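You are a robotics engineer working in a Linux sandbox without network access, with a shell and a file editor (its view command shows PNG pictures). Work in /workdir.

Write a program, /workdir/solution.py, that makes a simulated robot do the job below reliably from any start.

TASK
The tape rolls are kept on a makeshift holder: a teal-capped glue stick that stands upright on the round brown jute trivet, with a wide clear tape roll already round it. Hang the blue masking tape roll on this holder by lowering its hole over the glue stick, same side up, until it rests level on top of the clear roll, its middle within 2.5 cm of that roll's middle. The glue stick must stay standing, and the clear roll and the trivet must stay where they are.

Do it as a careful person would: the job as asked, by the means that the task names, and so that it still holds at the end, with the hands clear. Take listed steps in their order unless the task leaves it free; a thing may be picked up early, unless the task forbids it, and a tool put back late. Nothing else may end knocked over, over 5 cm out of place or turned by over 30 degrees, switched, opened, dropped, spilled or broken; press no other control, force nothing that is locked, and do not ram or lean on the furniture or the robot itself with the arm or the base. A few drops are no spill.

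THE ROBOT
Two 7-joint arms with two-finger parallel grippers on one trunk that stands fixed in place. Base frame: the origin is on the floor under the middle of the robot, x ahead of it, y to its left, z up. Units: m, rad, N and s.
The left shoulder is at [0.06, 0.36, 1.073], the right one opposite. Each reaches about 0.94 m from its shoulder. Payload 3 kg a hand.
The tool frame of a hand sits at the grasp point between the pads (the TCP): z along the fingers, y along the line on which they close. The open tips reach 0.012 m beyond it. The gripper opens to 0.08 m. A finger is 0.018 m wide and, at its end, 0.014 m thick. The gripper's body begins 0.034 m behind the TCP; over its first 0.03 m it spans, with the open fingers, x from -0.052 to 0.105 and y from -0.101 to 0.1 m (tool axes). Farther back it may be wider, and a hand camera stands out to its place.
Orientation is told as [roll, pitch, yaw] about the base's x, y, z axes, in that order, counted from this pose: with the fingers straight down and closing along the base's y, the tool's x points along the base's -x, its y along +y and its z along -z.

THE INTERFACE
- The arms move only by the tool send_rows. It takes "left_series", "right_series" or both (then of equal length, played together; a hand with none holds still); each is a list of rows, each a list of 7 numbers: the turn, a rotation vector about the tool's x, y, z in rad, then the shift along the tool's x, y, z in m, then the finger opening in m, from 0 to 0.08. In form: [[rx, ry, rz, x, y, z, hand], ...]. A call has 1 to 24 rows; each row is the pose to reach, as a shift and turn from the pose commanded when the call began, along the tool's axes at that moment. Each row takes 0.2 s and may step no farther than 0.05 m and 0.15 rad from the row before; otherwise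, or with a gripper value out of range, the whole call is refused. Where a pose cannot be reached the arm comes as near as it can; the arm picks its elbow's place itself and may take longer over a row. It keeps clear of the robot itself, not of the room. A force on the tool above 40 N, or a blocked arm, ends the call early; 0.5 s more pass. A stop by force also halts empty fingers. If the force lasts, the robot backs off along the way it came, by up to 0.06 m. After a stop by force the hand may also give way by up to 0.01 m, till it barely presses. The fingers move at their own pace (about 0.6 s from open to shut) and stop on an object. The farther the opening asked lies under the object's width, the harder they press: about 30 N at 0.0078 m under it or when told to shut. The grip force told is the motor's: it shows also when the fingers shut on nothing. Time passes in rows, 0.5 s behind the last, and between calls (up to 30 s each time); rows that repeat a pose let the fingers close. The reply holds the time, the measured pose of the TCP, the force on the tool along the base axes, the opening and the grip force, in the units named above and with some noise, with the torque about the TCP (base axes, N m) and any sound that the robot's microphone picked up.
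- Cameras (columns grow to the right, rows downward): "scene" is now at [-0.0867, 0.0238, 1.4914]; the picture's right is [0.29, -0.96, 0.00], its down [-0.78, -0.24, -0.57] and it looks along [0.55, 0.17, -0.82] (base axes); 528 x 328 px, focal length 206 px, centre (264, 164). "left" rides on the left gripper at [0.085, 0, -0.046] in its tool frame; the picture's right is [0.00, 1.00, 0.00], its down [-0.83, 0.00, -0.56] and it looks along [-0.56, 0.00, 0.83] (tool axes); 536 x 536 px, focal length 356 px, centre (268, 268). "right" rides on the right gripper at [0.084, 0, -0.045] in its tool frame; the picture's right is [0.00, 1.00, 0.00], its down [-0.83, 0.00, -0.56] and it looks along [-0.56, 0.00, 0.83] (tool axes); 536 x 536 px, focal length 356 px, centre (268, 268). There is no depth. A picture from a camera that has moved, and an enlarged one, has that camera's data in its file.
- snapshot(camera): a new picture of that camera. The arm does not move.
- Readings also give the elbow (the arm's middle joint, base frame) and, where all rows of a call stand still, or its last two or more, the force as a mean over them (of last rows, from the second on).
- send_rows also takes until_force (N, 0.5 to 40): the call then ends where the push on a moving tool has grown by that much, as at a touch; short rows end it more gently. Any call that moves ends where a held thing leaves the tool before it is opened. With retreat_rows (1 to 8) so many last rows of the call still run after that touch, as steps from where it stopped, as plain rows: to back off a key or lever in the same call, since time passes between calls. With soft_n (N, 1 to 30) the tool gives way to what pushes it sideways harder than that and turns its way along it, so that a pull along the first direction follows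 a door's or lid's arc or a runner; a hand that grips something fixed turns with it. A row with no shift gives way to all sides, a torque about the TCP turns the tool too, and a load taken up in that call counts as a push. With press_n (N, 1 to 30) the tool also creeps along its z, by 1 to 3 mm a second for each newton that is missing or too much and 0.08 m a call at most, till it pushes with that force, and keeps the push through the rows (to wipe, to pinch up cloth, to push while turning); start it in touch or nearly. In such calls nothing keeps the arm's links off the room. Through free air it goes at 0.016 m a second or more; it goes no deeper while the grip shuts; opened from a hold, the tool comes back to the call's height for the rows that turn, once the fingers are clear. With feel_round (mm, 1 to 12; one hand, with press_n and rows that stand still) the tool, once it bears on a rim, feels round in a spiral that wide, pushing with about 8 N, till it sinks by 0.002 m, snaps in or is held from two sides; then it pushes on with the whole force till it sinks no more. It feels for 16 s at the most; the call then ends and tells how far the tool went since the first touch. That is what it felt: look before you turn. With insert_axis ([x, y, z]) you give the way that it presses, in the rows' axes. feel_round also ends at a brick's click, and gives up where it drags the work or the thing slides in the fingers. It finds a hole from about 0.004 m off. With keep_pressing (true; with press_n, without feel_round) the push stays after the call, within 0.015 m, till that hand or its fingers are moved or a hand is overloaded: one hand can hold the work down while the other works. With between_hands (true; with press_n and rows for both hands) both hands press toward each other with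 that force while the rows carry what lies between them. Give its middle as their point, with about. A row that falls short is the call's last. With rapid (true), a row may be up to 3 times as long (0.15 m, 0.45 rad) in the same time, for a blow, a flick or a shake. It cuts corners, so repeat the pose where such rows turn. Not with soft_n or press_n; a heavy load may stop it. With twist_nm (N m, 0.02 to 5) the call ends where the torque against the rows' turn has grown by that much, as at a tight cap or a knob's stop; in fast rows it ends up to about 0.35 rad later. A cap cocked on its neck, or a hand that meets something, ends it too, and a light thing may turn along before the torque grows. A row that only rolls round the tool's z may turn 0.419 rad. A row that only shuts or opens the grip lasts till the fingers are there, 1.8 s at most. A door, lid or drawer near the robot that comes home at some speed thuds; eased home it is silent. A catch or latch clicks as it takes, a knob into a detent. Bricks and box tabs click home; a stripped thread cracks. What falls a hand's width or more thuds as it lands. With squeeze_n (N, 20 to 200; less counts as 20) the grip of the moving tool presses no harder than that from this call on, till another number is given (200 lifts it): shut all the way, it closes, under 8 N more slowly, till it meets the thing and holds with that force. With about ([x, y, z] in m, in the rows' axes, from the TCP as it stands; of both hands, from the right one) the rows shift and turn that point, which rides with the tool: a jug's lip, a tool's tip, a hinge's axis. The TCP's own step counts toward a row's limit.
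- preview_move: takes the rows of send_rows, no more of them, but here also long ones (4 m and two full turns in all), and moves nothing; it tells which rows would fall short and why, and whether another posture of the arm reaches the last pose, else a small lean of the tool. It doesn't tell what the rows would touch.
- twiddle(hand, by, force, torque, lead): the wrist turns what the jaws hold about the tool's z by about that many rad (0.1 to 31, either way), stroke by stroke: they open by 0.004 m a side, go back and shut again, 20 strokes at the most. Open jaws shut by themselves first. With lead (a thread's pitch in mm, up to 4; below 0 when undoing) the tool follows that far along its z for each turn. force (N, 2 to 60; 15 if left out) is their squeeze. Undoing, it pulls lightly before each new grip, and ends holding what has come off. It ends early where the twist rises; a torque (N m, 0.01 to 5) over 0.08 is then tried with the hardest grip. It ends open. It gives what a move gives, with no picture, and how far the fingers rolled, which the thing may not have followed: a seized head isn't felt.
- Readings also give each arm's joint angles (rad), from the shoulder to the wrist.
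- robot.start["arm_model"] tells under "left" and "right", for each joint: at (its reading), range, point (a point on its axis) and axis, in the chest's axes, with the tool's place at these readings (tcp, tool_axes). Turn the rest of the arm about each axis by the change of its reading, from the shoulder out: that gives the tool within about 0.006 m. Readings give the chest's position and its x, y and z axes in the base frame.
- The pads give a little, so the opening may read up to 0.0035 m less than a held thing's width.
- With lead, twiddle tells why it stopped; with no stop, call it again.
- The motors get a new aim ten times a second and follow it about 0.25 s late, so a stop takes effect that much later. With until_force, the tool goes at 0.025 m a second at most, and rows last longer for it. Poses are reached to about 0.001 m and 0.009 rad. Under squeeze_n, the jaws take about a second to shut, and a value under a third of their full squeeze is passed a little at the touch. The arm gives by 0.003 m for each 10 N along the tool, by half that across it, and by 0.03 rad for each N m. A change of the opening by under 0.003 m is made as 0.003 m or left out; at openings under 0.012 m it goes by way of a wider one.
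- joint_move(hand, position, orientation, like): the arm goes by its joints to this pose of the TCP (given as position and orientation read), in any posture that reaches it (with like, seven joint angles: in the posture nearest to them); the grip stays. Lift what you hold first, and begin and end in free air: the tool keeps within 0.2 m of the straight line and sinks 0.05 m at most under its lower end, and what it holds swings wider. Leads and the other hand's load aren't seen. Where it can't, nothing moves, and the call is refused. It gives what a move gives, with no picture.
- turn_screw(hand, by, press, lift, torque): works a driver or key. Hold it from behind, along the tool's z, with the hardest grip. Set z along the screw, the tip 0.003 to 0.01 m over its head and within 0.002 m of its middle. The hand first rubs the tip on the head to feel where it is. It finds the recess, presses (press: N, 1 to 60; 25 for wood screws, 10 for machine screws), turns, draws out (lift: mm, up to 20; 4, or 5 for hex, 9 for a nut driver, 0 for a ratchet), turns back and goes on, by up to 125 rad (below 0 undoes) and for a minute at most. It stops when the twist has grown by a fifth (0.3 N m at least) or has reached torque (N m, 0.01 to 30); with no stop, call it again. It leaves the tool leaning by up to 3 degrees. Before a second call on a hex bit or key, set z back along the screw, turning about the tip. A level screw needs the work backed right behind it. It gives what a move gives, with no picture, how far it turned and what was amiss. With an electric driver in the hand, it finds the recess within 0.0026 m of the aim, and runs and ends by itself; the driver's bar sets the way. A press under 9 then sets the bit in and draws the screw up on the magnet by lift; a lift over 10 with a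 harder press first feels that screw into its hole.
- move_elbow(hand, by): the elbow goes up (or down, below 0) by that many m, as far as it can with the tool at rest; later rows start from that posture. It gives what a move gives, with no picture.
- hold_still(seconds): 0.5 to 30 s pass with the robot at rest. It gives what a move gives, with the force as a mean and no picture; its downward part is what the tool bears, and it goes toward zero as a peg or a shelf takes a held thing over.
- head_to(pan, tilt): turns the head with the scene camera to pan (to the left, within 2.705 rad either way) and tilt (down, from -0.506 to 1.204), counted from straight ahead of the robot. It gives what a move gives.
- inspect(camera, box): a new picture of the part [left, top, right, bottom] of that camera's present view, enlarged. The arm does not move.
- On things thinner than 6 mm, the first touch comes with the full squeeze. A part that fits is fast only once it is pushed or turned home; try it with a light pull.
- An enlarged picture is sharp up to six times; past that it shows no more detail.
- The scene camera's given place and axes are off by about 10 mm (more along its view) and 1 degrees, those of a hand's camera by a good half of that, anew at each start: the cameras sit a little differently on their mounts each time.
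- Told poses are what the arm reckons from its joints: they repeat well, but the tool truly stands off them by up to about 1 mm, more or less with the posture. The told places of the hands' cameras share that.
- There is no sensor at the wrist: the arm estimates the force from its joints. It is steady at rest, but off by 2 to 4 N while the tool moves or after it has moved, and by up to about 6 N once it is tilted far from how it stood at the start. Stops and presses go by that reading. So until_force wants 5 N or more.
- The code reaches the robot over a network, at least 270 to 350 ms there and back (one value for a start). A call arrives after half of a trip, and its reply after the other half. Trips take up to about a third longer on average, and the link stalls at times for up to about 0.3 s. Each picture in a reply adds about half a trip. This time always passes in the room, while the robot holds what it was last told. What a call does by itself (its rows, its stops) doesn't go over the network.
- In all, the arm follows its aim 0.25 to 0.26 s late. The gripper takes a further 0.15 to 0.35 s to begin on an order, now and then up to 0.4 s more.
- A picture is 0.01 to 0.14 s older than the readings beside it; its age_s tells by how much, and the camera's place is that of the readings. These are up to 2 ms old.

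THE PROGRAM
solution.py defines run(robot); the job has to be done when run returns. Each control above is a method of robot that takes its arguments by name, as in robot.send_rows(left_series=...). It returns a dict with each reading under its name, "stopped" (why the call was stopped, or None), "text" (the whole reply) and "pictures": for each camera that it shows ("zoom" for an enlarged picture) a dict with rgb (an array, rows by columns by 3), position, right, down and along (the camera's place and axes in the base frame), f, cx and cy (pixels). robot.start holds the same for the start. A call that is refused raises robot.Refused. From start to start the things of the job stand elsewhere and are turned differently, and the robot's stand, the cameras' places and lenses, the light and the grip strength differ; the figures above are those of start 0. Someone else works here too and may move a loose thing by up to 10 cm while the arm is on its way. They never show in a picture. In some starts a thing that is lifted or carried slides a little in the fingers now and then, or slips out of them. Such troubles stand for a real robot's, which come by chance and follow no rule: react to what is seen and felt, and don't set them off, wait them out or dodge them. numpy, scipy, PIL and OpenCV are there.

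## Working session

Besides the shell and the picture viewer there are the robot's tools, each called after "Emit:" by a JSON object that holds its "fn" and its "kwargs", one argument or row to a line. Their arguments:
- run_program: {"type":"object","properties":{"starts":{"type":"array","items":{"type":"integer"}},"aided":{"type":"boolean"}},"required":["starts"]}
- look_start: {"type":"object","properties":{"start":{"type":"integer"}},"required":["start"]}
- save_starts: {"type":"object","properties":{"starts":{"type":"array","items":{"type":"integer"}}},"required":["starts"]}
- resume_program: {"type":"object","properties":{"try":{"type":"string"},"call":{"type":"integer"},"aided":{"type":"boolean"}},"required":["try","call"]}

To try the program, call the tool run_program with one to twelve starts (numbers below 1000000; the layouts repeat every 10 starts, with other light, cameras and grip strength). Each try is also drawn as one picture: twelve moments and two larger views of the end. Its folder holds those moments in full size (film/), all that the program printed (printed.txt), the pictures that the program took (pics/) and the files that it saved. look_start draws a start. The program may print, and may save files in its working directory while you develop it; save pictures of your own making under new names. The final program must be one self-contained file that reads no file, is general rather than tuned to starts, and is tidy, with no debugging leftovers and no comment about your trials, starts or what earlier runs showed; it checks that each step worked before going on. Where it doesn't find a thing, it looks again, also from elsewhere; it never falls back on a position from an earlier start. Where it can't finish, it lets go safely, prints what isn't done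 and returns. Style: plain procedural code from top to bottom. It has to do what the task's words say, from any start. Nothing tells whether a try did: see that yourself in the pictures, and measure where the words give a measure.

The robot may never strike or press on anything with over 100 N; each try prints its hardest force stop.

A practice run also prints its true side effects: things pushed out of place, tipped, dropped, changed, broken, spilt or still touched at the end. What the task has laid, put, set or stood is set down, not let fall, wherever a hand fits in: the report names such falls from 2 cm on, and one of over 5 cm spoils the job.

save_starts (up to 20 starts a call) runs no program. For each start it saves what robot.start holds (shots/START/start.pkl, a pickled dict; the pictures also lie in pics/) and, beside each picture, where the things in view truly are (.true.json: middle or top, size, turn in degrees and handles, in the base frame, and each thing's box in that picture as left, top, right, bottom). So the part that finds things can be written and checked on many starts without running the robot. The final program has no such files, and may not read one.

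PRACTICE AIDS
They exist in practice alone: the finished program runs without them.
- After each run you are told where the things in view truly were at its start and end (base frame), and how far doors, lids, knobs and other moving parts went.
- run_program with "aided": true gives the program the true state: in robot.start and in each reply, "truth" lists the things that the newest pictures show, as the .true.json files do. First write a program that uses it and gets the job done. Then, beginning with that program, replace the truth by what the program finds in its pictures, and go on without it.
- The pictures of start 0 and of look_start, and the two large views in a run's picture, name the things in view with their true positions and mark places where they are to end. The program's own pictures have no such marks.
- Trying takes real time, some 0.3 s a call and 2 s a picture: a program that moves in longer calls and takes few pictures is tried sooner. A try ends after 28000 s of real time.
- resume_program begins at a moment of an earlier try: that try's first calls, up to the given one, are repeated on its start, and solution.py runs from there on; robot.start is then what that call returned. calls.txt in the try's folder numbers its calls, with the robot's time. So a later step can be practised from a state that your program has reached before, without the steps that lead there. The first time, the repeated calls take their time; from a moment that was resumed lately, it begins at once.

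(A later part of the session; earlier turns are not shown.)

Emit:
{"fn": "run_program", "kwargs": {
  "starts": [33,34,35,36,37,38,39,40,41,42]
}}

```text
start 33: the program ran to its end; ended at 56 s after 39 calls; force stops 0; side effects: none; picture: runs/033_start33/film.png
truly, at the start (base frame, m): masking tape middle [0.769, -0.158, 0.772], turned -131.0 degrees; wide tape roll middle [0.73, 0.05, 0.79], turned -90.0 degrees; glue stick cap middle [0.73, 0.05, 0.849], turned -90.0 degrees; glue stick middle [0.73, 0.05, 0.808], turned -90.0 degrees; round jute trivet middle [0.73, 0.05, 0.763], turned -90.0 degrees; pen stand with a star middle [0.909, 0.292, 0.802], turned -114.0 degrees
truly, at the end (base frame, m): masking tape middle [0.731, 0.041, 0.825], turned -113.0 degrees; wide tape roll middle [0.73, 0.05, 0.79], turned -90.0 degrees; glue stick cap middle [0.73, 0.05, 0.849], turned -90.0 degrees; glue stick middle [0.73, 0.05, 0.808], turned -90.0 degrees; round jute trivet middle [0.73, 0.05, 0.763], turned -90.0 degrees; wood chip middle [0.91, -0.07, 0.838], turned -115.0 degrees; wood chip middle [1.0, -0.11, 0.838], turned -15.0 degrees; green turf mat middle [1.028, -0.037, 0.833], turned -90.0 degrees; striped stick panel middle [1.045, -0.012, 0.93], turned -86.0 degrees; craft stick middle [1.01, -0.164, 0.842], turned -132.0 degrees; stick house frame middle [1.045, -0.012, 0.915], turned -86.0 degrees; craft stick middle [1.035, -0.138, 0.838], turned -131.0 degrees; craft stick middle [1.002, -0.241, 0.838], turned -81.0 degrees
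Done: the blue roll rests level on the clear roll, round the standing glue stick.

start 34: the program ran to its end; ended at 71 s after 55 calls; force stops 0; side effects: none; picture: runs/033_start34/film.png
truly, at the start (base frame, m): masking tape middle [0.764, -0.144, 0.772], turned 74.0 degrees; wide tape roll middle [0.78, 0.1, 0.79], turned -90.0 degrees; glue stick cap middle [0.78, 0.1, 0.849], turned -90.0 degrees; glue stick middle [0.78, 0.1, 0.808], turned -90.0 degrees; round jute trivet middle [0.78, 0.1, 0.763], turned -90.0 degrees; pen stand with a star middle [0.959, 0.342, 0.802], turned -114.0 degrees
truly, at the end (base frame, m): masking tape middle [0.779, 0.091, 0.825], turned 88.0 degrees; wide tape roll middle [0.78, 0.1, 0.79], turned -90.0 degrees; glue stick cap middle [0.78, 0.1, 0.849], turned -90.0 degrees; glue stick middle [0.78, 0.1, 0.808], turned -90.0 degrees; round jute trivet middle [0.78, 0.1, 0.763], turned -90.0 degrees; wood chip middle [0.96, -0.02, 0.838], turned -115.0 degrees
truly, parts that move: bead box lid turns from 0 (shut) to 150 (open) degrees: -0 at the start, -0 to -0 on the way, -0 at the end
Done: the blue roll rests level on the clear roll, round the standing glue stick.

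start 35: the program ran to its end; ended at 56 s after 39 calls; force stops 0; side effects: none; picture: runs/033_start35/film.png
truly, at the start (base frame, m): masking tape middle [0.717, -0.14, 0.772], turned 138.0 degrees; wide tape roll middle [0.78, 0.1, 0.79], turned -90.0 degrees; glue stick cap middle [0.78, 0.1, 0.849], turned -90.0 degrees; glue stick middle [0.78, 0.1, 0.808], turned -90.0 degrees; round jute trivet middle [0.78, 0.1, 0.763], turned -90.0 degrees; pen stand with a star middle [0.959, 0.342, 0.802], turned -114.0 degrees
truly, at the end (base frame, m): masking tape middle [0.78, 0.092, 0.825], turned 152.0 degrees; wide tape roll middle [0.78, 0.1, 0.79], turned -90.0 degrees; glue stick cap middle [0.78, 0.1, 0.849], turned -90.0 degrees; glue stick middle [0.78, 0.1, 0.808], turned -90.0 degrees; round jute trivet middle [0.78, 0.1, 0.763], turned -90.0 degrees; wood chip middle [0.96, -0.02, 0.838], turned -115.0 degrees
Done: the blue roll rests level on the clear roll, round the standing glue stick.

start 36: the program ran to its end; ended at 61 s after 43 calls; force stops 0; side effects: none; picture: runs/033_start36/film.png
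truly, at the start (base frame, m): masking tape middle [0.704, -0.073, 0.772], turned -116.0 degrees; wide tape roll middle [0.73, 0.15, 0.79], turned -90.0 degrees; glue stick cap middle [0.73, 0.15, 0.849], turned -90.0 degrees; glue stick middle [0.73, 0.15, 0.808], turned -90.0 degrees; round jute trivet middle [0.73, 0.15, 0.763], turned -90.0 degrees; white tape liner middle [0.935, -0.243, 0.832], its own corners [[0.941, -0.219, 0.831], [0.899, -0.292, 0.829], [0.918, -0.277, 0.831], [0.977, -0.205, 0.838]], 100% lying open; white tape liner middle [0.971, -0.21, 0.835], its own corners [[0.941, -0.172, 0.835], [0.991, -0.251, 0.83], [1.0, -0.246, 0.834], [0.965, -0.185, 0.84]], 100% lying open; white tape liner middle [0.988, -0.244, 0.831], its own corners [[0.984, -0.236, 0.831], [0.966, -0.262, 0.831], [1.015, -0.242, 0.832], [1.017, -0.232, 0.83]], 100% lying open; bead box lid middle [1.006, -0.281, 0.857], turned to -0.0 degrees (shut 0.0, open 150.0); white tape liner middle [0.987, -0.168, 0.839], its own corners [[0.986, -0.134, 0.838], [0.97, -0.196, 0.837], [0.992, -0.179, 0.838], [0.992, -0.132, 0.838]], 100% lying open; wood chip middle [0.81, -0.57, 0.761], turned -70.0 degrees
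truly, at the end (base frame, m): masking tape middle [0.731, 0.141, 0.825], turned -103.0 degrees; wide tape roll middle [0.73, 0.15, 0.79], turned -90.0 degrees; glue stick cap middle [0.73, 0.15, 0.849], turned -90.0 degrees; glue stick middle [0.73, 0.15, 0.808], turned -90.0 degrees; wood chip middle [0.91, 0.03, 0.838], turned -115.0 degrees; round jute trivet middle [0.73, 0.15, 0.763], turned -90.0 degrees; white tape liner middle [0.987, -0.168, 0.839], its own corners [[0.986, -0.134, 0.838], [0.97, -0.196, 0.837], [0.992, -0.179, 0.838], [0.992, -0.132, 0.838]], 100% lying open; white tape liner middle [0.971, -0.21, 0.835], its own corners [[0.941, -0.172, 0.835], [0.991, -0.251, 0.83], [1.0, -0.246, 0.834], [0.965, -0.185, 0.84]], 100% lying open; craft stick middle [1.01, -0.064, 0.842], turned -132.0 degrees; craft stick middle [1.002, -0.141, 0.838], turned -81.0 degrees; craft stick middle [1.005, -0.152, 0.84], turned -168.0 degrees; craft stick middle [0.995, -0.191, 0.831], turned -40.0 degrees; craft stick middle [1.018, -0.143, 0.837], turned -81.0 degrees; half stick middle [1.027, -0.122, 0.841], turned -124.0 degrees; craft stick middle [1.018, -0.163, 0.837], turned -137.0 degrees; magenta ribbon middle [1.025, -0.155, 0.84], its own corners [[1.014, -0.151, 0.844], [1.01, -0.205, 0.833], [1.021, -0.203, 0.832], [1.054, -0.114, 0.837]], 100% lying open
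truly, parts that move: bead box lid turns from 0 (shut) to 150 (open) degrees: -0 at the start, -0 to -0 on the way, -0 at the end
Done: the blue roll rests level on the clear roll, round the standing glue stick.

start 37: the program ran to its end; ended at 56 s after 41 calls; force stops 0; side effects: none; picture: runs/033_start37/film.png
truly, at the start (base frame, m): masking tape middle [0.78, -0.127, 0.772], turned 169.0 degrees; wide tape roll middle [0.73, 0.1, 0.79], turned -90.0 degrees; glue stick cap middle [0.73, 0.1, 0.849], turned -90.0 degrees; glue stick middle [0.73, 0.1, 0.808], turned -90.0 degrees; round jute trivet middle [0.73, 0.1, 0.763], turned -90.0 degrees; pen stand with a star middle [0.909, 0.342, 0.802], turned -114.0 degrees
truly, at the end (base frame, m): masking tape middle [0.728, 0.101, 0.825], turned -169.0 degrees; wide tape roll middle [0.729, 0.101, 0.79], turned -90.0 degrees; glue stick cap middle [0.73, 0.1, 0.849], turned -90.0 degrees; glue stick middle [0.73, 0.1, 0.808], turned -90.0 degrees; round jute trivet middle [0.73, 0.1, 0.763], turned -90.0 degrees; wood chip middle [0.91, -0.02, 0.838], turned -115.0 degrees; wood chip middle [1.0, -0.06, 0.838], turned -15.0 degrees; craft stick middle [1.01, -0.114, 0.842], turned -132.0 degrees; white tape liner middle [0.987, -0.218, 0.839], its own corners [[0.986, -0.183, 0.838], [0.97, -0.246, 0.837], [0.992, -0.229, 0.838], [0.992, -0.182, 0.838]], 100% lying open; green turf mat middle [1.028, 0.013, 0.833], turned -90.0 degrees; craft stick middle [1.002, -0.191, 0.838], turned -81.0 degrees; striped stick panel middle [1.045, 0.038, 0.93], turned -85.0 degrees; craft stick middle [1.035, -0.088, 0.838], turned -131.0 degrees; stick house frame middle [1.045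, 0.038, 0.915], turned -85.0 degrees; craft stick middle [1.018, -0.193, 0.837], turned -81.0 degrees; craft stick middle [0.995, -0.241, 0.831], turned -40.0 degrees
Done: the blue roll rests level on the clear roll, round the standing glue stick.

start 38: the program ran to its end; ended at 77 s after 55 calls; force stops 0; side effects: none; picture: runs/033_start38/film.png
truly, at the start (base frame, m): masking tape middle [0.667, -0.102, 0.772], turned -81.0 degrees; wide tape roll middle [0.78, 0.1, 0.79], turned -90.0 degrees; glue stick cap middle [0.78, 0.1, 0.849], turned -90.0 degrees; glue stick middle [0.78, 0.1, 0.808], turned -90.0 degrees; round jute trivet middle [0.78, 0.1, 0.763], turned -90.0 degrees
truly, at the end (base frame, m): masking tape middle [0.781, 0.092, 0.825], turned -64.0 degrees; wide tape roll middle [0.78, 0.1, 0.79], turned -90.0 degrees; glue stick cap middle [0.78, 0.1, 0.849], turned -90.0 degrees; glue stick middle [0.78, 0.1, 0.808], turned -90.0 degrees; round jute trivet middle [0.78, 0.1, 0.763], turned -90.0 degrees; wood chip middle [0.96, -0.02, 0.838], turned -115.0 degrees
Done: the blue roll rests level on the clear roll, round the standing glue stick.

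start 39: the program ran to its end; ended at 55 s after 39 calls; force stops 0; side effects: none; picture: runs/033_start39/film.png
truly, at the start (base frame, m): masking tape middle [0.784, -0.121, 0.772], turned 108.0 degrees; wide tape roll middle [0.73, 0.1, 0.79], turned -90.0 degrees; glue stick cap middle [0.73, 0.1, 0.849], turned -90.0 degrees; glue stick middle [0.73, 0.1, 0.808], turned -90.0 degrees; white tape liner middle [0.935, -0.293, 0.832], its own corners [[0.941, -0.269, 0.831], [0.899, -0.341, 0.829], [0.918, -0.327, 0.831], [0.977, -0.255, 0.838]], 100% lying open; round jute trivet middle [0.73, 0.1, 0.763], turned -90.0 degrees; white tape liner middle [0.971, -0.259, 0.835], its own corners [[0.941, -0.222, 0.835], [0.991, -0.301, 0.83], [1.0, -0.296, 0.834], [0.965, -0.235, 0.84]], 100% lying open; white tape liner middle [0.987, -0.218, 0.839], its own corners [[0.986, -0.183, 0.838], [0.97, -0.246, 0.837], [0.992, -0.229, 0.838], [0.992, -0.182, 0.838]], 100% lying open; wood chip middle [0.91, -0.02, 0.838], turned -115.0 degrees; white tape liner middle [0.988, -0.294, 0.831], its own corners [[0.985, -0.286, 0.831], [0.966, -0.312, 0.831], [1.015, -0.292, 0.832], [1.017, -0.281, 0.83]], 100% lying open; craft stick middle [0.995, -0.241, 0.831], turned -40.0 degrees; craft stick middle [1.002, -0.191, 0.838], turned -81.0 degrees; craft stick middle [1.005, -0.202, 0.84], turned -168.0 degrees; pen stand with a star middle [0.909, 0.342, 0.802], turned -114.0 degrees; bead box lid middle [1.006, -0.331, 0.857], turned to -0.0 degrees (shut 0.0, open 150.0); clear bead box middle [1.006, -0.331, 0.842], turned -140.0 degrees
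truly, at the end (base frame, m): masking tape middle [0.732, 0.09, 0.825], turned 123.0 degrees; wide tape roll middle [0.73, 0.1, 0.79], turned -90.0 degrees; glue stick cap middle [0.73, 0.1, 0.849], turned -90.0 degrees; glue stick middle [0.73, 0.1, 0.808], turned -90.0 degrees; round jute trivet middle [0.73, 0.1, 0.763], turned -90.0 degrees; wood chip middle [0.91, -0.02, 0.838], turned -115.0 degrees; craft stick middle [1.01, -0.114, 0.842], turned -132.0 degrees; white tape liner middle [0.987, -0.218, 0.839], its own corners [[0.986, -0.183, 0.838], [0.97, -0.246, 0.837], [0.992, -0.229, 0.838], [0.992, -0.182, 0.838]], 100% lying open; craft stick middle [1.002, -0.191, 0.838], turned -81.0 degrees; green turf mat middle [1.028, 0.013, 0.833], turned -90.0 degrees; striped stick panel middle [1.045, 0.038, 0.93], turned -85.0 degrees; stick house frame middle [1.045, 0.038, 0.915], turned -85.0 degrees; craft stick middle [1.018, -0.193, 0.837], turned -81.0 degrees; half stick middle [1.027, -0.172, 0.841], turned -124.0 degrees
truly, parts that move: bead box lid turns from 0 (shut) to 150 (open) degrees: -0 at the start, -0 to -0 on the way, -0 at the end
Done: the blue roll rests level on the clear roll, round the standing glue stick.

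start 40: the program ran to its end; ended at 77 s after 56 calls; force stops 0; side effects: none; picture: runs/033_start40/film.png
truly, at the start (base frame, m): masking tape middle [0.762, -0.107, 0.772], turned 154.0 degrees; wide tape roll middle [0.78, 0.1, 0.79], turned -90.0 degrees; glue stick cap middle [0.78, 0.1, 0.849], turned -90.0 degrees; glue stick middle [0.78, 0.1, 0.808], turned -90.0 degrees; round jute trivet middle [0.78, 0.1, 0.763], turned -90.0 degrees; white tape liner middle [0.985, -0.293, 0.832], its own corners [[0.991, -0.269, 0.831], [0.949, -0.341, 0.829], [0.968, -0.327, 0.831], [1.027, -0.255, 0.838]], 100% lying open; white tape liner middle [1.021, -0.259, 0.835], its own corners [[0.991, -0.222, 0.835], [1.041, -0.301, 0.83], [1.05, -0.296, 0.834], [1.015, -0.235, 0.84]], 100% lying open; white tape liner middle [1.037, -0.218, 0.839], its own corners [[1.036, -0.183, 0.838], [1.02, -0.246, 0.837], [1.042, -0.229, 0.838], [1.042, -0.182, 0.838]], 100% lying open
truly, at the end (base frame, m): masking tape middle [0.78, 0.092, 0.825], turned 171.0 degrees; wide tape roll middle [0.78, 0.1, 0.79], turned -90.0 degrees; glue stick cap middle [0.78, 0.1, 0.849], turned -90.0 degrees; glue stick middle [0.78, 0.1, 0.808], turned -90.0 degrees; round jute trivet middle [0.78, 0.1, 0.763], turned -90.0 degrees; wood chip middle [0.96, -0.02, 0.838], turned -115.0 degrees
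Done: the blue roll rests level on the clear roll, round the standing glue stick.

start 41: the program ran to its end; ended at 80 s after 58 calls; force stops 0; side effects: none; picture: runs/033_start41/film.png
truly, at the start (base frame, m): masking tape middle [0.882, -0.151, 0.772], turned 151.0 degrees; wide tape roll middle [0.83, 0.05, 0.79], turned -90.0 degrees; glue stick cap middle [0.83, 0.05, 0.849], turned -90.0 degrees; glue stick middle [0.83, 0.05, 0.808], turned -90.0 degrees; round jute trivet middle [0.83, 0.05, 0.763], turned -90.0 degrees
truly, at the end (base frame, m): masking tape middle [0.831, 0.042, 0.825], turned -175.0 degrees; wide tape roll middle [0.83, 0.05, 0.79], turned -90.0 degrees; glue stick cap middle [0.83, 0.05, 0.849], turned -90.0 degrees; glue stick middle [0.83, 0.05, 0.808], turned -90.0 degrees; round jute trivet middle [0.83, 0.05, 0.763], turned -90.0 degrees
Done: the blue roll rests level on the clear roll, round the standing glue stick.

start 42: the program ran to its end; ended at 74 s after 56 calls; force stops 0; side effects: none; picture: runs/033_start42/film.png
truly, at the start (base frame, m): masking tape middle [0.802, -0.114, 0.772], turned 129.0 degrees; wide tape roll middle [0.78, 0.1, 0.79], turned -90.0 degrees; glue stick cap middle [0.78, 0.1, 0.849], turned -90.0 degrees; glue stick middle [0.78, 0.1, 0.808], turned -90.0 degrees; round jute trivet middle [0.78, 0.1, 0.763], turned -90.0 degrees; white tape liner middle [0.985, -0.293, 0.832], its own corners [[0.991, -0.269, 0.831], [0.949, -0.341, 0.829], [0.968, -0.327, 0.831], [1.027, -0.255, 0.838]], 100% lying open
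truly, at the end (base frame, m): masking tape middle [0.779, 0.091, 0.825], turned 149.0 degrees; wide tape roll middle [0.78, 0.1, 0.79], turned -90.0 degrees; glue stick cap middle [0.78, 0.1, 0.849], turned -90.0 degrees; glue stick middle [0.78, 0.1, 0.808], turned -90.0 degrees; round jute trivet middle [0.78, 0.1, 0.763], turned -90.0 degrees; wood chip middle [0.96, -0.02, 0.838], turned -115.0 degrees
Done: the blue roll rests level on the clear roll, round the standing glue stick.
```

```bash
cd /workdir; cmp solution.py dev/src.py && echo same; ls runs | tail -30
```

```text
same
025_start7
025_start8
025_start9
026_start2
026_start3
026_start5
026_start7
026_start8
027_start7
028_start3
029_start3
029_start4
029_start7
029_start9
030_start8
031_start9
032_start2
032_start4
032_start5
032_start8
033_start33
033_start34
033_start35
033_start36
033_start37
033_start38
033_start39
033_start40
033_start41
033_start42
```

```bash
cd /workdir; cat solution.py
```

```text
"""Hangs the blue masking tape roll over the glue stick, on top of the clear roll.

The right hand pinches the roll's wall with leaning fingers, so that the gripper's body stays clear of the stick.
Its camera does all the measuring, by fitting the known shapes of the things to their outlines.
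A roll is a pair: the middle of its top face and its normal. Lengths are in metres.
"""
from itertools import product

import cv2
import numpy as np
from scipy.ndimage import map_coordinates, median_filter
from scipy.optimize import least_squares
from scipy.spatial.transform import Rotation

UP = np.array([0.0, 0.0, 1.0])

# The things. Tops and edges are heights over the table.
ROLL_RADIUS, ROLL_CORE, ROLL_BORE, ROLL_HEIGHT = 0.056, 0.0412, 0.038, 0.025
CAP_RADIUS, CAP_HEIGHT, STICK_TOP = 0.0123, 0.036, 0.104
CLEAR_RADIUS, CLEAR_BORE, CLEAR_TOP = 0.042, 0.0372, 0.053
TRIVET_RADIUS, TRIVET_EDGE = 0.0663, 0.003
MAT_UNDERSIDE, MAT_TOP = 0.07, 0.08     # a turf mat juts out from a shelf at the back of the table

# The robot. The hand's boxes are middles and half sizes, the pad's corners are (x, z), all in the tool frame.
SHOULDER = np.array([0.06, -0.36, 1.073])
FINGERS_DOWN = np.diag([-1.0, 1.0, -1.0])
HAND_BOXES = [((0, 0, -0.046), (0.018, 0.102, 0.012)), ((0, 0, -0.088), (0.03, 0.102, 0.03)),
              ((-0.041, 0, -0.06), (0.012, 0.018, 0.018)), ((0.087, 0, -0.058), (0.018, 0.024, 0.024)),
              ((0, 0, -0.184), (0.066, 0.066, 0.066))]
PAD_CORNERS, PAD_MIDDLE, PAD_THICKNESS = [(0.0088, -0.0057), (0.0088, 0.0078), (0.0055, 0.012)], 0.003, 0.0092
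LEFT_PARKING = np.array([0.48, 0.42, 1.08])
LOOK_OUTS = np.array([[0.64, -0.06, 1.02], [0.64, -0.26, 1.04], [0.62, 0.12, 1.04],
                      [0.52, -0.06, 1.04], [0.72, -0.1, 1.1]])

# The job.
ATTEMPTS = 20
WIDE_OPENING, NARROW_OPENING = 0.04, 0.027
SETTLING_OPENING = 0.05                 # lets a roll that stands on its rim come to rest free of the fingers
GRIP_DEPTH = 0.007                      # of the pads' middle under the roll's top face
SIDESTEP = 0.009                        # of the roll from the clear roll's middle, to leave room for the inner finger
TRAVEL_HEIGHT = 0.15                    # of the TCP over the table, at which a held roll clears the stick
BEFORE_MAT = 0.1                        # how far in front of the mat the TCP stays to go straight up or down
OVER_STICK, OVER_SEAT = 0.077, 0.014    # heights of the roll over its seat at which it is lined up
TURNING_PLACE = [-0.07, -0.27, 0.0]     # from the holder, where the roll is stood on its rim to be turned over


# ---------------------------------------------------------------- geometry

def unit(vectors):
    return vectors / np.linalg.norm(vectors, axis=-1, keepdims=True)


def tilt(normal):
    return np.degrees(np.arccos(min(normal[2], 1.0)))


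def apart(a, b):
    """Level distance."""
    return np.linalg.norm((a - b)[..., :2], axis=-1)


def circle(centre, radius, count):
    turn = np.linspace(0, 2 * np.pi, count, endpoint=False)
    return centre + radius * np.c_[np.cos(turn), np.sin(turn), np.zeros(count)]


def grid(step, *spans):
    return np.stack(np.meshgrid(*(np.arange(-span, span + 1e-6, step) for span in spans)), -1).reshape(-1, 3)


def axes_of(angles):
    return Rotation.from_euler("xyz", angles).as_matrix() @ FINGERS_DOWN


def angles_of(axes):
    """Roll, pitch and yaw, with the yaw inside the range through which the right wrist turns."""
    roll, pitch, yaw = Rotation.from_matrix(axes @ FINGERS_DOWN).as_euler("xyz")
    return np.array([roll, pitch, (yaw + 1.75) % (2 * np.pi) - 1.75])


def leaning_axes(place, normal=UP, turn=0.0):
    """Tool axes with the fingers at 45 degrees to the normal, pointing away from the shoulder. Their y points right."""
    ahead = Rotation.from_rotvec((turn - 0.14) * UP).apply((place - SHOULDER) * [1, 1, 0])
    right = unit(np.cross(unit(ahead - (ahead @ normal) * normal) - UP, normal))
    ahead = np.cross(normal, right)
    return np.column_stack([unit(ahead + normal), right, unit(ahead - normal)])


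def steep_axes(place, turn=0.0):
    return leaning_axes(place, UP, turn) @ Rotation.from_rotvec([0, -0.7, 0]).as_matrix()


def hand_points(opening):
    """Points that outline the hand, in the tool frame."""
    along = np.linspace(-0.034, 0.012, 24)
    widths = np.interp(along, [-0.023, 0.0078, 0.012], [0.0105, 0.0088, 0.0055])
    backs = opening / 2 + np.interp(along, [-0.023, 0.012], [0.026, 0.0145])
    fingers = [np.c_[x * widths, y * backs, along] for x in (-1, 0, 1) for y in (-1, 1)]
    return np.vstack(fingers + [middle + grid(0.006, *half) for middle, half in HAND_BOXES])


def gap(points, top, radius):
    """The least distance of the points from an upright cylinder."""
    return np.hypot(np.maximum(apart(points, top) - radius, 0), np.maximum(points[:, 2] - top[2], 0)).min()


def gap_to_mat(points, front, table):
    """The least distance of the points from the mat, whose front edge is that far ahead."""
    height = points[:, 2] - table
    return np.hypot(np.maximum(front - points[:, 0], 0), height - np.clip(height, MAT_UNDERSIDE, MAT_TOP)).min()


# ---------------------------------------------------------------- pictures

def make_view(picture, mount, tool):
    """A white-balanced picture with its camera. The mount is the camera's shift and turn from its given place."""
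    rgb = picture["rgb"].astype(np.float32)
    some = rgb[::4, ::4].reshape(-1, 3)
    pale = some[(some.min(1) > np.maximum(90, 0.7 * some.max(1))) & (some.max(1) < 250)]
    white = np.median(pale, axis=0) if len(pale) > 200 else np.ones(3, np.float32)
    return {"rgb": cv2.GaussianBlur(rgb * white.mean() / white, (0, 0), 0.8), "mount": mount, "tool": tool,
            "origin": np.array(picture["position"], float),
            "axes": np.column_stack([picture["right"], picture["down"], picture["along"]]),
            "f": picture["f"], "centre": np.array([picture["cx"], picture["cy"]]) - 0.5}


def camera_pose(view):
    return (view["origin"] + view["axes"] @ view["mount"][:3],
            view["axes"] @ Rotation.from_rotvec(view["mount"][3:]).as_matrix())


def project(view, points):
    origin, axes = camera_pose(view)
    local = (points - origin) @ axes
    return view["centre"] + view["f"] * local[..., :2] / np.maximum(local[..., 2:], 1e-3)


def rays(view, pixels):
    origin, axes = camera_pose(view)
    return origin, np.c_[(pixels - view["centre"]) / view["f"], np.ones(len(pixels))] @ axes.T


def sharpest(view, pixels, normals, reach, rising=False):
    """Moves each pixel along its normal to the strongest edge; also gives the edge's strength."""
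    steps = np.arange(-reach, reach + 0.01, 0.25)
    spots = pixels[:, None] + steps[:, None] * normals[:, None]
    colours = np.stack([map_coordinates(channel, [spots[..., 1], spots[..., 0]], order=1, cval=np.nan)
                        for channel in view["rgb"].transpose(2, 0, 1)], axis=-1)
    change, steps = np.nan_to_num(colours[:, 4:] - colours[:, :-4]), steps[2:-2]
    strength = np.maximum(change.mean(-1), 0) if rising else np.linalg.norm(change, axis=-1)
    peak = strength.max(1, keepdims=True)
    near = np.abs(steps - steps[strength.argmax(1), None]) <= 1.5
    weight = np.maximum(strength - 0.7 * peak, 0) * near + 1e-9
    return pixels + normals * (weight @ steps / weight.sum(1))[:, None], peak[:, 0]


def colour_mask(view, colour):
    red, green, blue = np.log(view["rgb"] + 12).transpose(2, 0, 1)
    if colour == "blue":
        return ((blue - red > 0.33) & (blue - green > 0.2)).astype(np.uint8)
    return ((green - red > 0.25) & (blue - green > -0.25) & (blue - green < 0.1)).astype(np.uint8)


def outlines(view, colour):
    """The edge pixels of the largest blue or teal patches."""
    mask = cv2.morphologyEx(colour_mask(view, colour), cv2.MORPH_OPEN, np.ones((3, 3), np.uint8))
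    _, labels, stats, _ = cv2.connectedComponentsWithStats(cv2.dilate(mask, np.ones((7, 7), np.uint8)))
    dy, dx = np.gradient(cv2.GaussianBlur(mask.astype(np.float32), (0, 0), 1.5))
    found = []
    for label in 1 + np.argsort(-stats[1:, cv2.CC_STAT_AREA])[:4]:
        patch = mask * (labels == label)
        if patch.sum() < 120:
            continue
        edge = np.vstack(cv2.findContours(patch, cv2.RETR_LIST, cv2.CHAIN_APPROX_NONE)[0])[:, 0]
        edge = edge[(edge > 4).all(1) & (edge < np.array(mask.shape[::-1]) - 5).all(1)]
        edge = edge[::1 + len(edge) // 300]
        if len(edge) >= 30:
            normals = -unit(np.c_[dx[edge[:, 1], edge[:, 0]], dy[edge[:, 1], edge[:, 0]]] + 1e-9)
            found.append(sharpest(view, edge + 0.5 * normals, normals, 3)[0])
    return found


def best_shift(view, points, normals, shifts):
    """The shift of a dark thing's edge points at which the picture brightens most along their normals."""
    pixels = project(view, points + shifts[:, None])
    inner, outer = (map_coordinates(view["rgb"].mean(-1), (pixels + side * normals).T[::-1], order=1, cval=np.nan)
                    for side in (-2, 2))
    return shifts[np.nan_to_num(np.clip(outer - inner, -20, 40)).sum(0).argmax()]


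def circle_edge(view, centre, radius):
    """The edge pixels of a level circle, darker inside, that lies near the centre given."""
    ring = circle(centre, radius, 120)
    pixels = project(view, ring)
    normals = unit(np.roll(pixels, -1, 0) - np.roll(pixels, 1, 0))[:, ::-1] * [-1, 1]
    ring = ring + best_shift(view, ring, normals, grid(0.001, 0.015, 0.015, 0))
    pixels, strength = sharpest(view, project(view, ring), normals, 4, rising=True)
    return pixels[strength > 10]


# ---------------------------------------------------------------- fitting shapes

def fit(misses, start, scales, spread=np.inf):
    """Makes the pixel misses small, heeding ever fewer outliers. The spread holds each value near zero."""
    for scale in scales:
        def errors(x):
            miss = misses(x)
            return np.r_[np.sign(miss) * np.sqrt(np.log1p((miss / scale) ** 2)), x / spread]
        start = least_squares(errors, start, x_scale=0.01, max_nfev=40, ftol=1e-5).x
    return start


def cylinder_miss(view, pixels, top, radius, height=0.0, normal=UP):
    """How far, in pixels, each pixel lies outside the outline of a cylinder."""
    origin, ray = rays(view, pixels)
    sink = np.minimum(ray @ normal, -1e-3)
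    flat = ray - np.outer(ray @ normal, normal)
    above = (origin - top) @ normal
    aside = origin - top - above * normal
    depth = np.clip(-(flat @ aside) / ((flat ** 2).sum(1) + 1e-12), -above / sink, -(above + height) / sink)
    spoke = aside + depth[:, None] * flat
    slant = np.hypot(sink, (unit(spoke) * ray).sum(1))
    return (np.linalg.norm(spoke, axis=1) - radius) * -sink / slant * view["f"] / np.maximum(depth, 0.02)


def nearer(a, b):
    return np.where(np.abs(a) < np.abs(b), a, b)


def cap_miss(view, pixels, top):
    return nearer(cylinder_miss(view, pixels, top, CAP_RADIUS, CAP_HEIGHT),
                  cylinder_miss(view, pixels, top, CAP_RADIUS))


def roll_miss(view, pixels, top, normal):
    return nearer(cylinder_miss(view, pixels, top, ROLL_RADIUS, ROLL_HEIGHT, unit(normal)),
                  cylinder_miss(view, pixels, top, ROLL_CORE, 0.0, unit(normal)))


def place_by_size(view, pixels, size):
    middle, radius = cv2.minEnclosingCircle(pixels.astype(np.float32))
    origin, ray = rays(view, np.array([middle]))
    return origin + ray[0] * view["f"] * size / (2 * radius)


def pad_outline(view, opening):
    """Points on the outlines of the finger pads, and the outlines' normals in the picture."""
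    position, axes = view["tool"]
    points, normals = [], []
    for side in (-1, 1):
        corners = position + np.array([(sign * x, side * (opening / 2 + y), z) for x, z in PAD_CORNERS
                                       for sign in (-1, 1) for y in (0, PAD_THICKNESS)]) @ axes.T
        hull = corners[cv2.convexHull(project(view, corners).astype(np.float32), returnPoints=False)[:, 0]]
        for a, b in zip(hull, np.roll(hull, -1, 0)):
            edge = project(view, b) - project(view, a)
            count = int(np.linalg.norm(edge) / 3)
            points += [a + (k + 0.5) / count * (b - a) for k in range(count)]
            normals += [unit(edge)[::-1] * [1, -1]] * count
    return np.array(points), np.array(normals)


def see_mount(view, opening):
    """How the camera sits on the hand, told by where the finger pads appear; None if they are not seen well."""
    points, normals = pad_outline(view, opening)
    shifts = (grid(0.001, 0.013, 0.013, 0.013) * [1, 1, 2]) @ view["axes"].T
    mount = np.r_[-best_shift(view, points[::3], normals[::3], shifts) @ view["axes"], 0, 0, 0]
    for reach in (6, 3):
        points, normals = pad_outline(dict(view, mount=mount), opening)
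        pixels, strength = sharpest(view, project(dict(view, mount=mount), points), normals, reach, rising=True)

        def misses(x):
            return ((project(dict(view, mount=x), points) - pixels) * normals).sum(1)[strength > 8]
        mount = fit(misses, mount, (2, 0.7), np.array([1, 1, 1, 0.001, 0.001, 0.006]))
    return mount if np.sum(np.abs(misses(mount)) < 1) > 0.4 * len(points) else None


def see_roll(view, guess=None, normal=UP):
    """The blue roll, whose face toward the camera has about that normal, or None."""
    patches, spread = outlines(view, "blue"), np.repeat([np.inf, 0.2], 3)
    for pixels in patches:
        for top in ([] if guess is None else [guess]) + [place_by_size(view, pixels, 2.1 * ROLL_RADIUS)]:
            top = fit(lambda x: roll_miss(view, pixels, x, normal), top, (10, 3))
            pose = fit(lambda x: roll_miss(view, pixels, x[:3], normal + x[3:]), np.r_[top, 0, 0, 0], (3, 0.7), spread)
            fitting = np.abs(roll_miss(view, pixels, pose[:3], normal + pose[3:])) < 1.5
            if fitting.sum() > 60 and fitting.mean() > 0.5 and (view["origin"] - pose[:3]) @ normal > 0.04:
                pose = fit(lambda x: roll_miss(view, np.vstack(patches), x[:3], normal + x[3:]), pose, (0.7,), spread)
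                return pose[:3], unit(normal + pose[3:])
    return None


def stands(roll, table):
    return abs(roll[1][2]) < 0.07 and abs(roll[0][2] - table - ROLL_RADIUS) < 0.007


def see_standing(view, table):
    """The blue roll if it stands on its rim, with the face that shows as its top, or None."""
    rolls = (see_roll(view, None, normal) for normal in circle(np.zeros(3), 1.0, 8))
    return next((roll for roll in rolls if roll and stands(roll, table)), None)


def see_winding(view, top):
    """Which way the tape's loose end points, which tells the side that is up: 1 anticlockwise, -1 clockwise, 0 unsure.

    Seen from above, the outline rises slowly toward the loose end and drops at once behind it.
    """
    step = 0.0001
    rings = np.array([circle(top, ROLL_RADIUS + more, 720) for more in np.arange(-0.002, 0.004, step)])
    blue = map_coordinates(colour_mask(view, "blue").astype(float), project(view, rings).T[::-1], order=1)
< truncated lines 309-413 >
...ot in verdict


def rise(arm):
    """Goes up to travel height, with a held roll not before it is out from under the mat."""
    position, axes = hand_pose(arm)
    goal = overhead(arm, position)
    if goal[2] - position[2] < 0.004:
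        return True
    if holding(arm) and apart(position, goal) > 0.01 and not move(arm, drawn_out(arm, position), axes, step=0.015):
        return False
    return move(arm, goal, axes, step=0.02)


def grip(arm, opening):
    arm["opening"] = opening
    arm["now"] = arm["robot"].send_rows(right_series=[[0, 0, 0, 0, 0, 0, opening]] * 2)


def let_go(arm):
    grip(arm, min(arm["now"]["right_gripper_width"] + 0.008, 0.08))


def holding(arm):
    return arm["opening"] == 0 and arm["now"]["right_gripper_width"] > 0.01


def look(arm):
    return make_view(arm["robot"].snapshot(camera="right")["pictures"]["right"], arm["mount"], hand_pose(arm))


def look_from(arm, position, axes):
    if not any(rise(arm) for _ in range(2)):
        raise RuntimeError("the hand cannot rise")
    move(arm, position, axes)
    return look(arm)


def look_at(arm, place, behind, aside, above):
    axes = leaning_axes(place)
    right = axes[:, 1]
    return look_from(arm, place - behind * np.cross(UP, right) + aside * right + above * UP, axes)


# ---------------------------------------------------------------- finding the things

def measure_holder(arm, cap):
    """Measures the holder from close by, or gives None. There the pads show against the table and tell the mount."""
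    for aside in (0.02, 0.07, -0.03):
        view = look_at(arm, cap, 0.13, aside, 0.07)
        if not arm["mount"].any():
            view["mount"] = see_mount(view, arm["now"]["right_gripper_width"])
        holder = None if view["mount"] is None else see_holder(view)
        if holder:
            arm["mount"], arm["travel height"] = view["mount"], holder["table"] + TRAVEL_HEIGHT
            return holder
    return None


def find_holder(arm, known):
    """Makes sure that the holder stands where it was last seen; otherwise searches the table for it."""
    if known and any(cap_in_place(look_at(arm, known["cap"], 0.13, aside, 0.07), known) for aside in (0.02, 0.07)):
        return known
    for position in LOOK_OUTS:
        rough = see_holder(look_from(arm, position, leaning_axes(position)))
        holder = measure_holder(arm, rough["cap"]) if rough else None
        if holder:
            return holder
    raise RuntimeError("the glue stick is not seen standing in the clear roll on the trivet")


def measure_roll(arm, holder, top):
    """Measures the blue roll from close by, following it if it lies off the place given, or gives None."""
    for _ in range(4):
        if not 0.01 < top[2] - holder["table"] < 0.13:
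            break
        view = look_at(arm, top, 0.08, 0.015, 0.13)
        arm["mat"] = see_mat(view, top, holder["table"])
        roll = see_roll(view, top)
        if roll is None or np.linalg.norm(roll[0] - top) < 0.02:
            return roll
        top = roll[0]
    return None


def find_roll(arm, holder, near):
    """Looks for the blue roll near the place given, if any, and then all over the table."""
    roll = None if near is None else measure_roll(arm, holder, near)
    if roll:
        return roll
    for position in LOOK_OUTS:
        view = look_from(arm, position, leaning_axes(position))
        rough = see_standing(view, holder["table"]) or see_roll(view)
        roll = rough if rough is None or stands(rough, holder["table"]) else measure_roll(arm, holder, rough[0])
        if roll:
            return roll
    raise RuntimeError("the blue roll is not to be found")


def is_overturned(arm, roll):
    """Whether the roll is seen to lie with the other side up than when it was first seen."""
    arm["opening"] = 0.08
    for behind, aside in ((0.08, 0.015), (0.04, -0.01), (0.05, 0.03)):
        view = look_at(arm, roll[0], behind, aside, 0.13)
        pixels = project(view, circle(roll[0], ROLL_RADIUS + 0.008, 36)).clip(0, 2 * view["centre"])
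        box = np.r_[pixels.min(0), pixels.max(0)].astype(int).tolist()
        picture = arm["robot"].inspect(camera="right", box=box)["pictures"]["zoom"]
        winding = see_winding(make_view(picture, arm["mount"], hand_pose(arm)), roll[0])
        if winding:
            arm["winding"] = arm["winding"] or winding
            return winding != arm["winding"]
    return False


def see_held(arm, view):
    """The roll as it is seen in the fingers, or None. Notes its place in the tool frame."""
    position, axes = view["tool"]
    expected = position + axes @ arm["held"][0]
    roll = see_roll(view, expected, axes @ arm["held"][1]) if holding(arm) else None
    if roll is None or np.linalg.norm(roll[0] - expected) > 0.03:
        return None
    arm["held"] = (roll[0] - position) @ axes, roll[1] @ axes
    return roll


# ---------------------------------------------------------------- the steps of the job

def room_for_hand(arm, holder, position, axes, opening):
    """How near the hand comes to table, mat and holder on its way down to a pose and back up."""
    corners = [overhead(arm, position), position, drawn_out(arm, position), overhead(arm, position)]
    way = np.linspace(corners[:-1], corners[1:], 20).reshape(-1, 3)
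    points = (way[:, None] + hand_points(opening) @ axes.T).reshape(-1, 3)
    return min(points[:, 2].min() - holder["table"], gap_to_mat(points, arm["mat"], holder["table"]),
               gap(points, holder["cap"], CAP_RADIUS), gap(points, holder["rim"], CLEAR_RADIUS),
               gap(points, holder["trivet"], TRIVET_RADIUS))


def pinch_point(roll, axes, side):
    """Where the TCP goes to pinch the roll's wall on the tool's right (side 1) or left (side -1)."""
    top, normal = roll
    return top - GRIP_DEPTH * normal + axes @ [0, side * (ROLL_RADIUS + ROLL_BORE) / 2, -PAD_MIDDLE]


def choose_grasp(arm, roll, holder):
    """Approach point, position, axes and opening for a pinch that is in reach and has room, or None."""
    for opening, margin in ((WIDE_OPENING, 0.005), (NARROW_OPENING, 0.002)):
        for turn, side in product((0.0, -0.4, 0.4, -0.8, 0.7, -1.2), (1, -1)):
            axes = leaning_axes(*roll, turn)
            position = pinch_point(roll, axes, side)
            if room_for_hand(arm, holder, position, axes, opening) > margin and go_over(arm, position, axes):
                return position + 0.35 * (overhead(arm, position) - position), position, axes, opening
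    return None


def draw_nearer(arm, roll, holder):
    """Drags a roll that lies too far back for a grasp toward the robot, with the fingertips on its near side."""
    top, axes = roll[0], leaning_axes(roll[0])
    back = 0.05 * np.cross(axes[:, 1], UP)
    touch = top + back + 0.012 * UP
    arm["opening"] = 0.012
    if not (off_holder(top, holder) and off_holder(top + back, holder)
            and room_for_hand(arm, holder, touch, axes, arm["opening"]) > 0.002):
        raise RuntimeError("the hand cannot get at the blue roll")
    if go_over(arm, touch, axes) and move(arm, touch + 0.01 * UP, axes):
        move(arm, touch - 0.005 * UP, axes, step=0.003, until_force=5)
        move(arm, hand_pose(arm)[0] - 0.004 * UP, axes)
        move(arm, hand_pose(arm)[0] + back, axes, step=0.012)


def pick_up(arm, roll, grasp):
    """Takes the roll by its wall and lifts it. False if it has moved meanwhile or does not stay in the fingers."""
    approach, position, axes, arm["opening"] = grasp
    if not (go_over(arm, approach, axes) and move(arm, approach, axes)):
        return False
    seen = see_roll(look(arm), *roll)
    if seen is None or apart(seen[0], roll[0]) > 0.005 or not move(arm, position, axes, step=0.01, until_force=8):
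        return False
    grip(arm, 0.0)
    arm["held"] = (roll[0] - position) @ axes, roll[1] @ axes
    return holding(arm) and rise(arm) and see_held(arm, look(arm)) is not None


def carrying_pose(arm, top, normal=UP):
    """The tool pose that brings the middle of the held roll's top face to the point given, facing that way."""
    axes = leaning_axes(top, normal)
    axes = Rotation.from_rotvec(np.cross(axes @ arm["held"][1], normal)).as_matrix() @ axes
    return top - axes @ arm["held"][0], axes


def choose_seat(arm, holder):
    """The place on the clear roll that leaves most room between the opened hand and the stick; None if too little."""
    outline = hand_points(NARROW_OPENING)
    seats = circle(holder["rim"] + ROLL_HEIGHT * UP, SIDESTEP, 72)
    poses = [carrying_pose(arm, seat) for seat in seats]
    room = [gap(position + outline @ axes.T, holder["cap"], CAP_RADIUS) for position, axes in poses]
    return seats[np.argmax(room)] if max(room) > 0.002 else None


def line_up(arm, holder, height):
    """Brings the roll to a height over its seat until it is seen there, level. Gives the seat, or None."""
    seat = choose_seat(arm, holder)
    for _ in range(4):
        if seat is None or not move(arm, *carrying_pose(arm, seat + height * UP), step=0.025):
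            break
        view = look(arm)
        roll = see_held(arm, view)
        if roll is None or (height == OVER_STICK and not cap_in_place(view, holder)):
            break
        seat = choose_seat(arm, holder)
        if seat is not None and np.linalg.norm(roll[0] - seat - height * UP) < 0.003 and tilt(roll[1]) < 3:
            return seat
    return None


def put_on_holder(arm, holder):
    """Lowers the roll over the stick, and lets go only once it is felt and seen to rest on the clear roll."""
    seat = None if line_up(arm, holder, OVER_STICK) is None else line_up(arm, holder, OVER_SEAT)
    if seat is None:
        return False
    for slack in (0.003, 0.004, 0.005, 0.006):
        move(arm, *carrying_pose(arm, seat - 2 * slack * UP), step=0.003, until_force=5)
        roll = see_held(arm, look(arm))
        if roll is None:
            break
        if arm["now"]["stopped"] and roll[0][2] - seat[2] < slack and hangs_well(roll, holder):
            let_go(arm)
            return True
    return False


def set_down(arm, top, normal=UP):
    """Brings the held roll over a place on the table, turns it to face that way, lowers it and lets go."""
    position, axes = carrying_pose(arm, top, normal)
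    if not (rise(arm) and move(arm, overhead(arm, position), hand_pose(arm)[1]) and go_over(arm, position, axes)
            and holding(arm) and move(arm, position + 0.02 * UP, axes)):
        return False
    for _ in range(3):
        move(arm, position - 0.015 * UP, axes, step=0.003, until_force=6)
        if hand_pose(arm)[0][2] < position[2] + 0.005:
            break
    let_go(arm)
    return True


def lay_flat(arm, holder, roll):
    """Takes a roll that stands on its rim by the face given, and lays it down with that face up."""
    for _ in range(3):
        axes = leaning_axes(*roll)
        position = pinch_point(roll, axes, np.sign(axes[2, 1]))
        approach = position + 0.05 * roll[1]
        if min(room_for_hand(arm, holder, at, axes, WIDE_OPENING) for at in (approach, position)) < 0.005:
            raise RuntimeError("the hand cannot get at the blue roll, which stands on its rim")
        if pick_up(arm, roll, (approach, position, axes, WIDE_OPENING)):
            set_down(arm, arm["resting place"])
            return
        roll = see_roll(look(arm), *roll)
        if roll is None or not stands(roll, holder["table"]):
            return


def turn_over(arm, holder):
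    """Stands the held roll on its rim and lays it down from its other face."""
    middle = np.r_[(holder["trivet"] + TURNING_PLACE)[:2], holder["table"] + ROLL_RADIUS]
    face = np.sign(arm["held"][0][1]) * leaning_axes(middle)[:, 1]
    arm["resting place"] = resting_place(middle, holder)
    if not set_down(arm, middle + ROLL_HEIGHT / 2 * face, face):
        return
    grip(arm, SETTLING_OPENING)
    position, axes = hand_pose(arm)
    high = position + 0.13 * UP
    way_round = [(position + 0.04 * face, axes), (high + 0.04 * face, axes), (high, steep_axes(middle)),
                 (high - 0.06 * face, leaning_axes(middle, -face))]
    if all(move(arm, *pose, step=0.02) for pose in way_round):
        lay_flat(arm, holder, (middle - ROLL_HEIGHT / 2 * face, -face))


def resting_place(top, holder):
    """The place on the table at a point, or beside it where the holder is too near."""
    away = max(0.16 - apart(top, holder["trivet"]), 0) * unit((top - holder["trivet"])[:2])
    return np.r_[top[:2] + away, holder["table"] + ROLL_HEIGHT]


def off_holder(top, holder):
    return apart(top, holder["trivet"]) > ROLL_RADIUS + TRIVET_RADIUS


def hangs_well(roll, holder):
    top, normal = roll
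    seat = holder["rim"] + ROLL_HEIGHT * UP
    return apart(top, seat) < 0.02 and abs(top[2] - seat[2]) < 0.006 and tilt(normal) < 5


def hang_roll(arm):
    """Looks at holder and roll, and does what is still lacking, until the roll is seen to hang on the holder."""
    if not move(arm, LEFT_PARKING, hand_pose(arm, "left")[1], hand="left"):
        raise RuntimeError("the left hand cannot get out of the way")
    holder = near = None
    for attempt in range(ATTEMPTS + 1):
        holder = find_holder(arm, holder)
        if holding(arm):
            near = arm["resting place"] = resting_place(arm["resting place"], holder)
            set_down(arm, near)
            continue
        roll = find_roll(arm, holder, near)
        standing, near = stands(roll, holder["table"]), roll[0]
        overturned = not standing and is_overturned(arm, roll)
        if hangs_well(roll, holder) and not overturned:
            return
        if attempt == ATTEMPTS:
            break
        if off_holder(near, holder) or "resting place" not in arm:
            arm["resting place"] = resting_place(overhead(arm, near), holder)
        if standing:
            lay_flat(arm, holder, roll)
            near = arm["resting place"]
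            continue
        grasp = choose_grasp(arm, roll, holder)
        if grasp is None:
            draw_nearer(arm, roll, holder)
        elif not pick_up(arm, roll, grasp):
            continue
        elif overturned:
            turn_over(arm, holder)
            near = arm["resting place"]
        elif put_on_holder(arm, holder):
            near = holder["rim"] + ROLL_HEIGHT * UP
    raise RuntimeError(f"{ATTEMPTS} attempts have failed")


def run(robot):
    arm = {"robot": robot, "now": robot.start, "opening": 0.08, "mount": np.zeros(6),
           "travel height": 0.0, "mat": np.inf, "winding": 0}
    try:
        hang_roll(arm)
        print("Done: the blue roll rests level on the clear roll, round the standing glue stick.")
    except (RuntimeError, robot.Refused) as reason:
        print(f"Not done: the blue roll is not seen to hang on the holder, for {reason}.")
    if holding(arm):
        set_down(arm, arm["resting place"])
    if rise(arm):
        move(arm, LOOK_OUTS[0], leaning_axes(LOOK_OUTS[0]))
```

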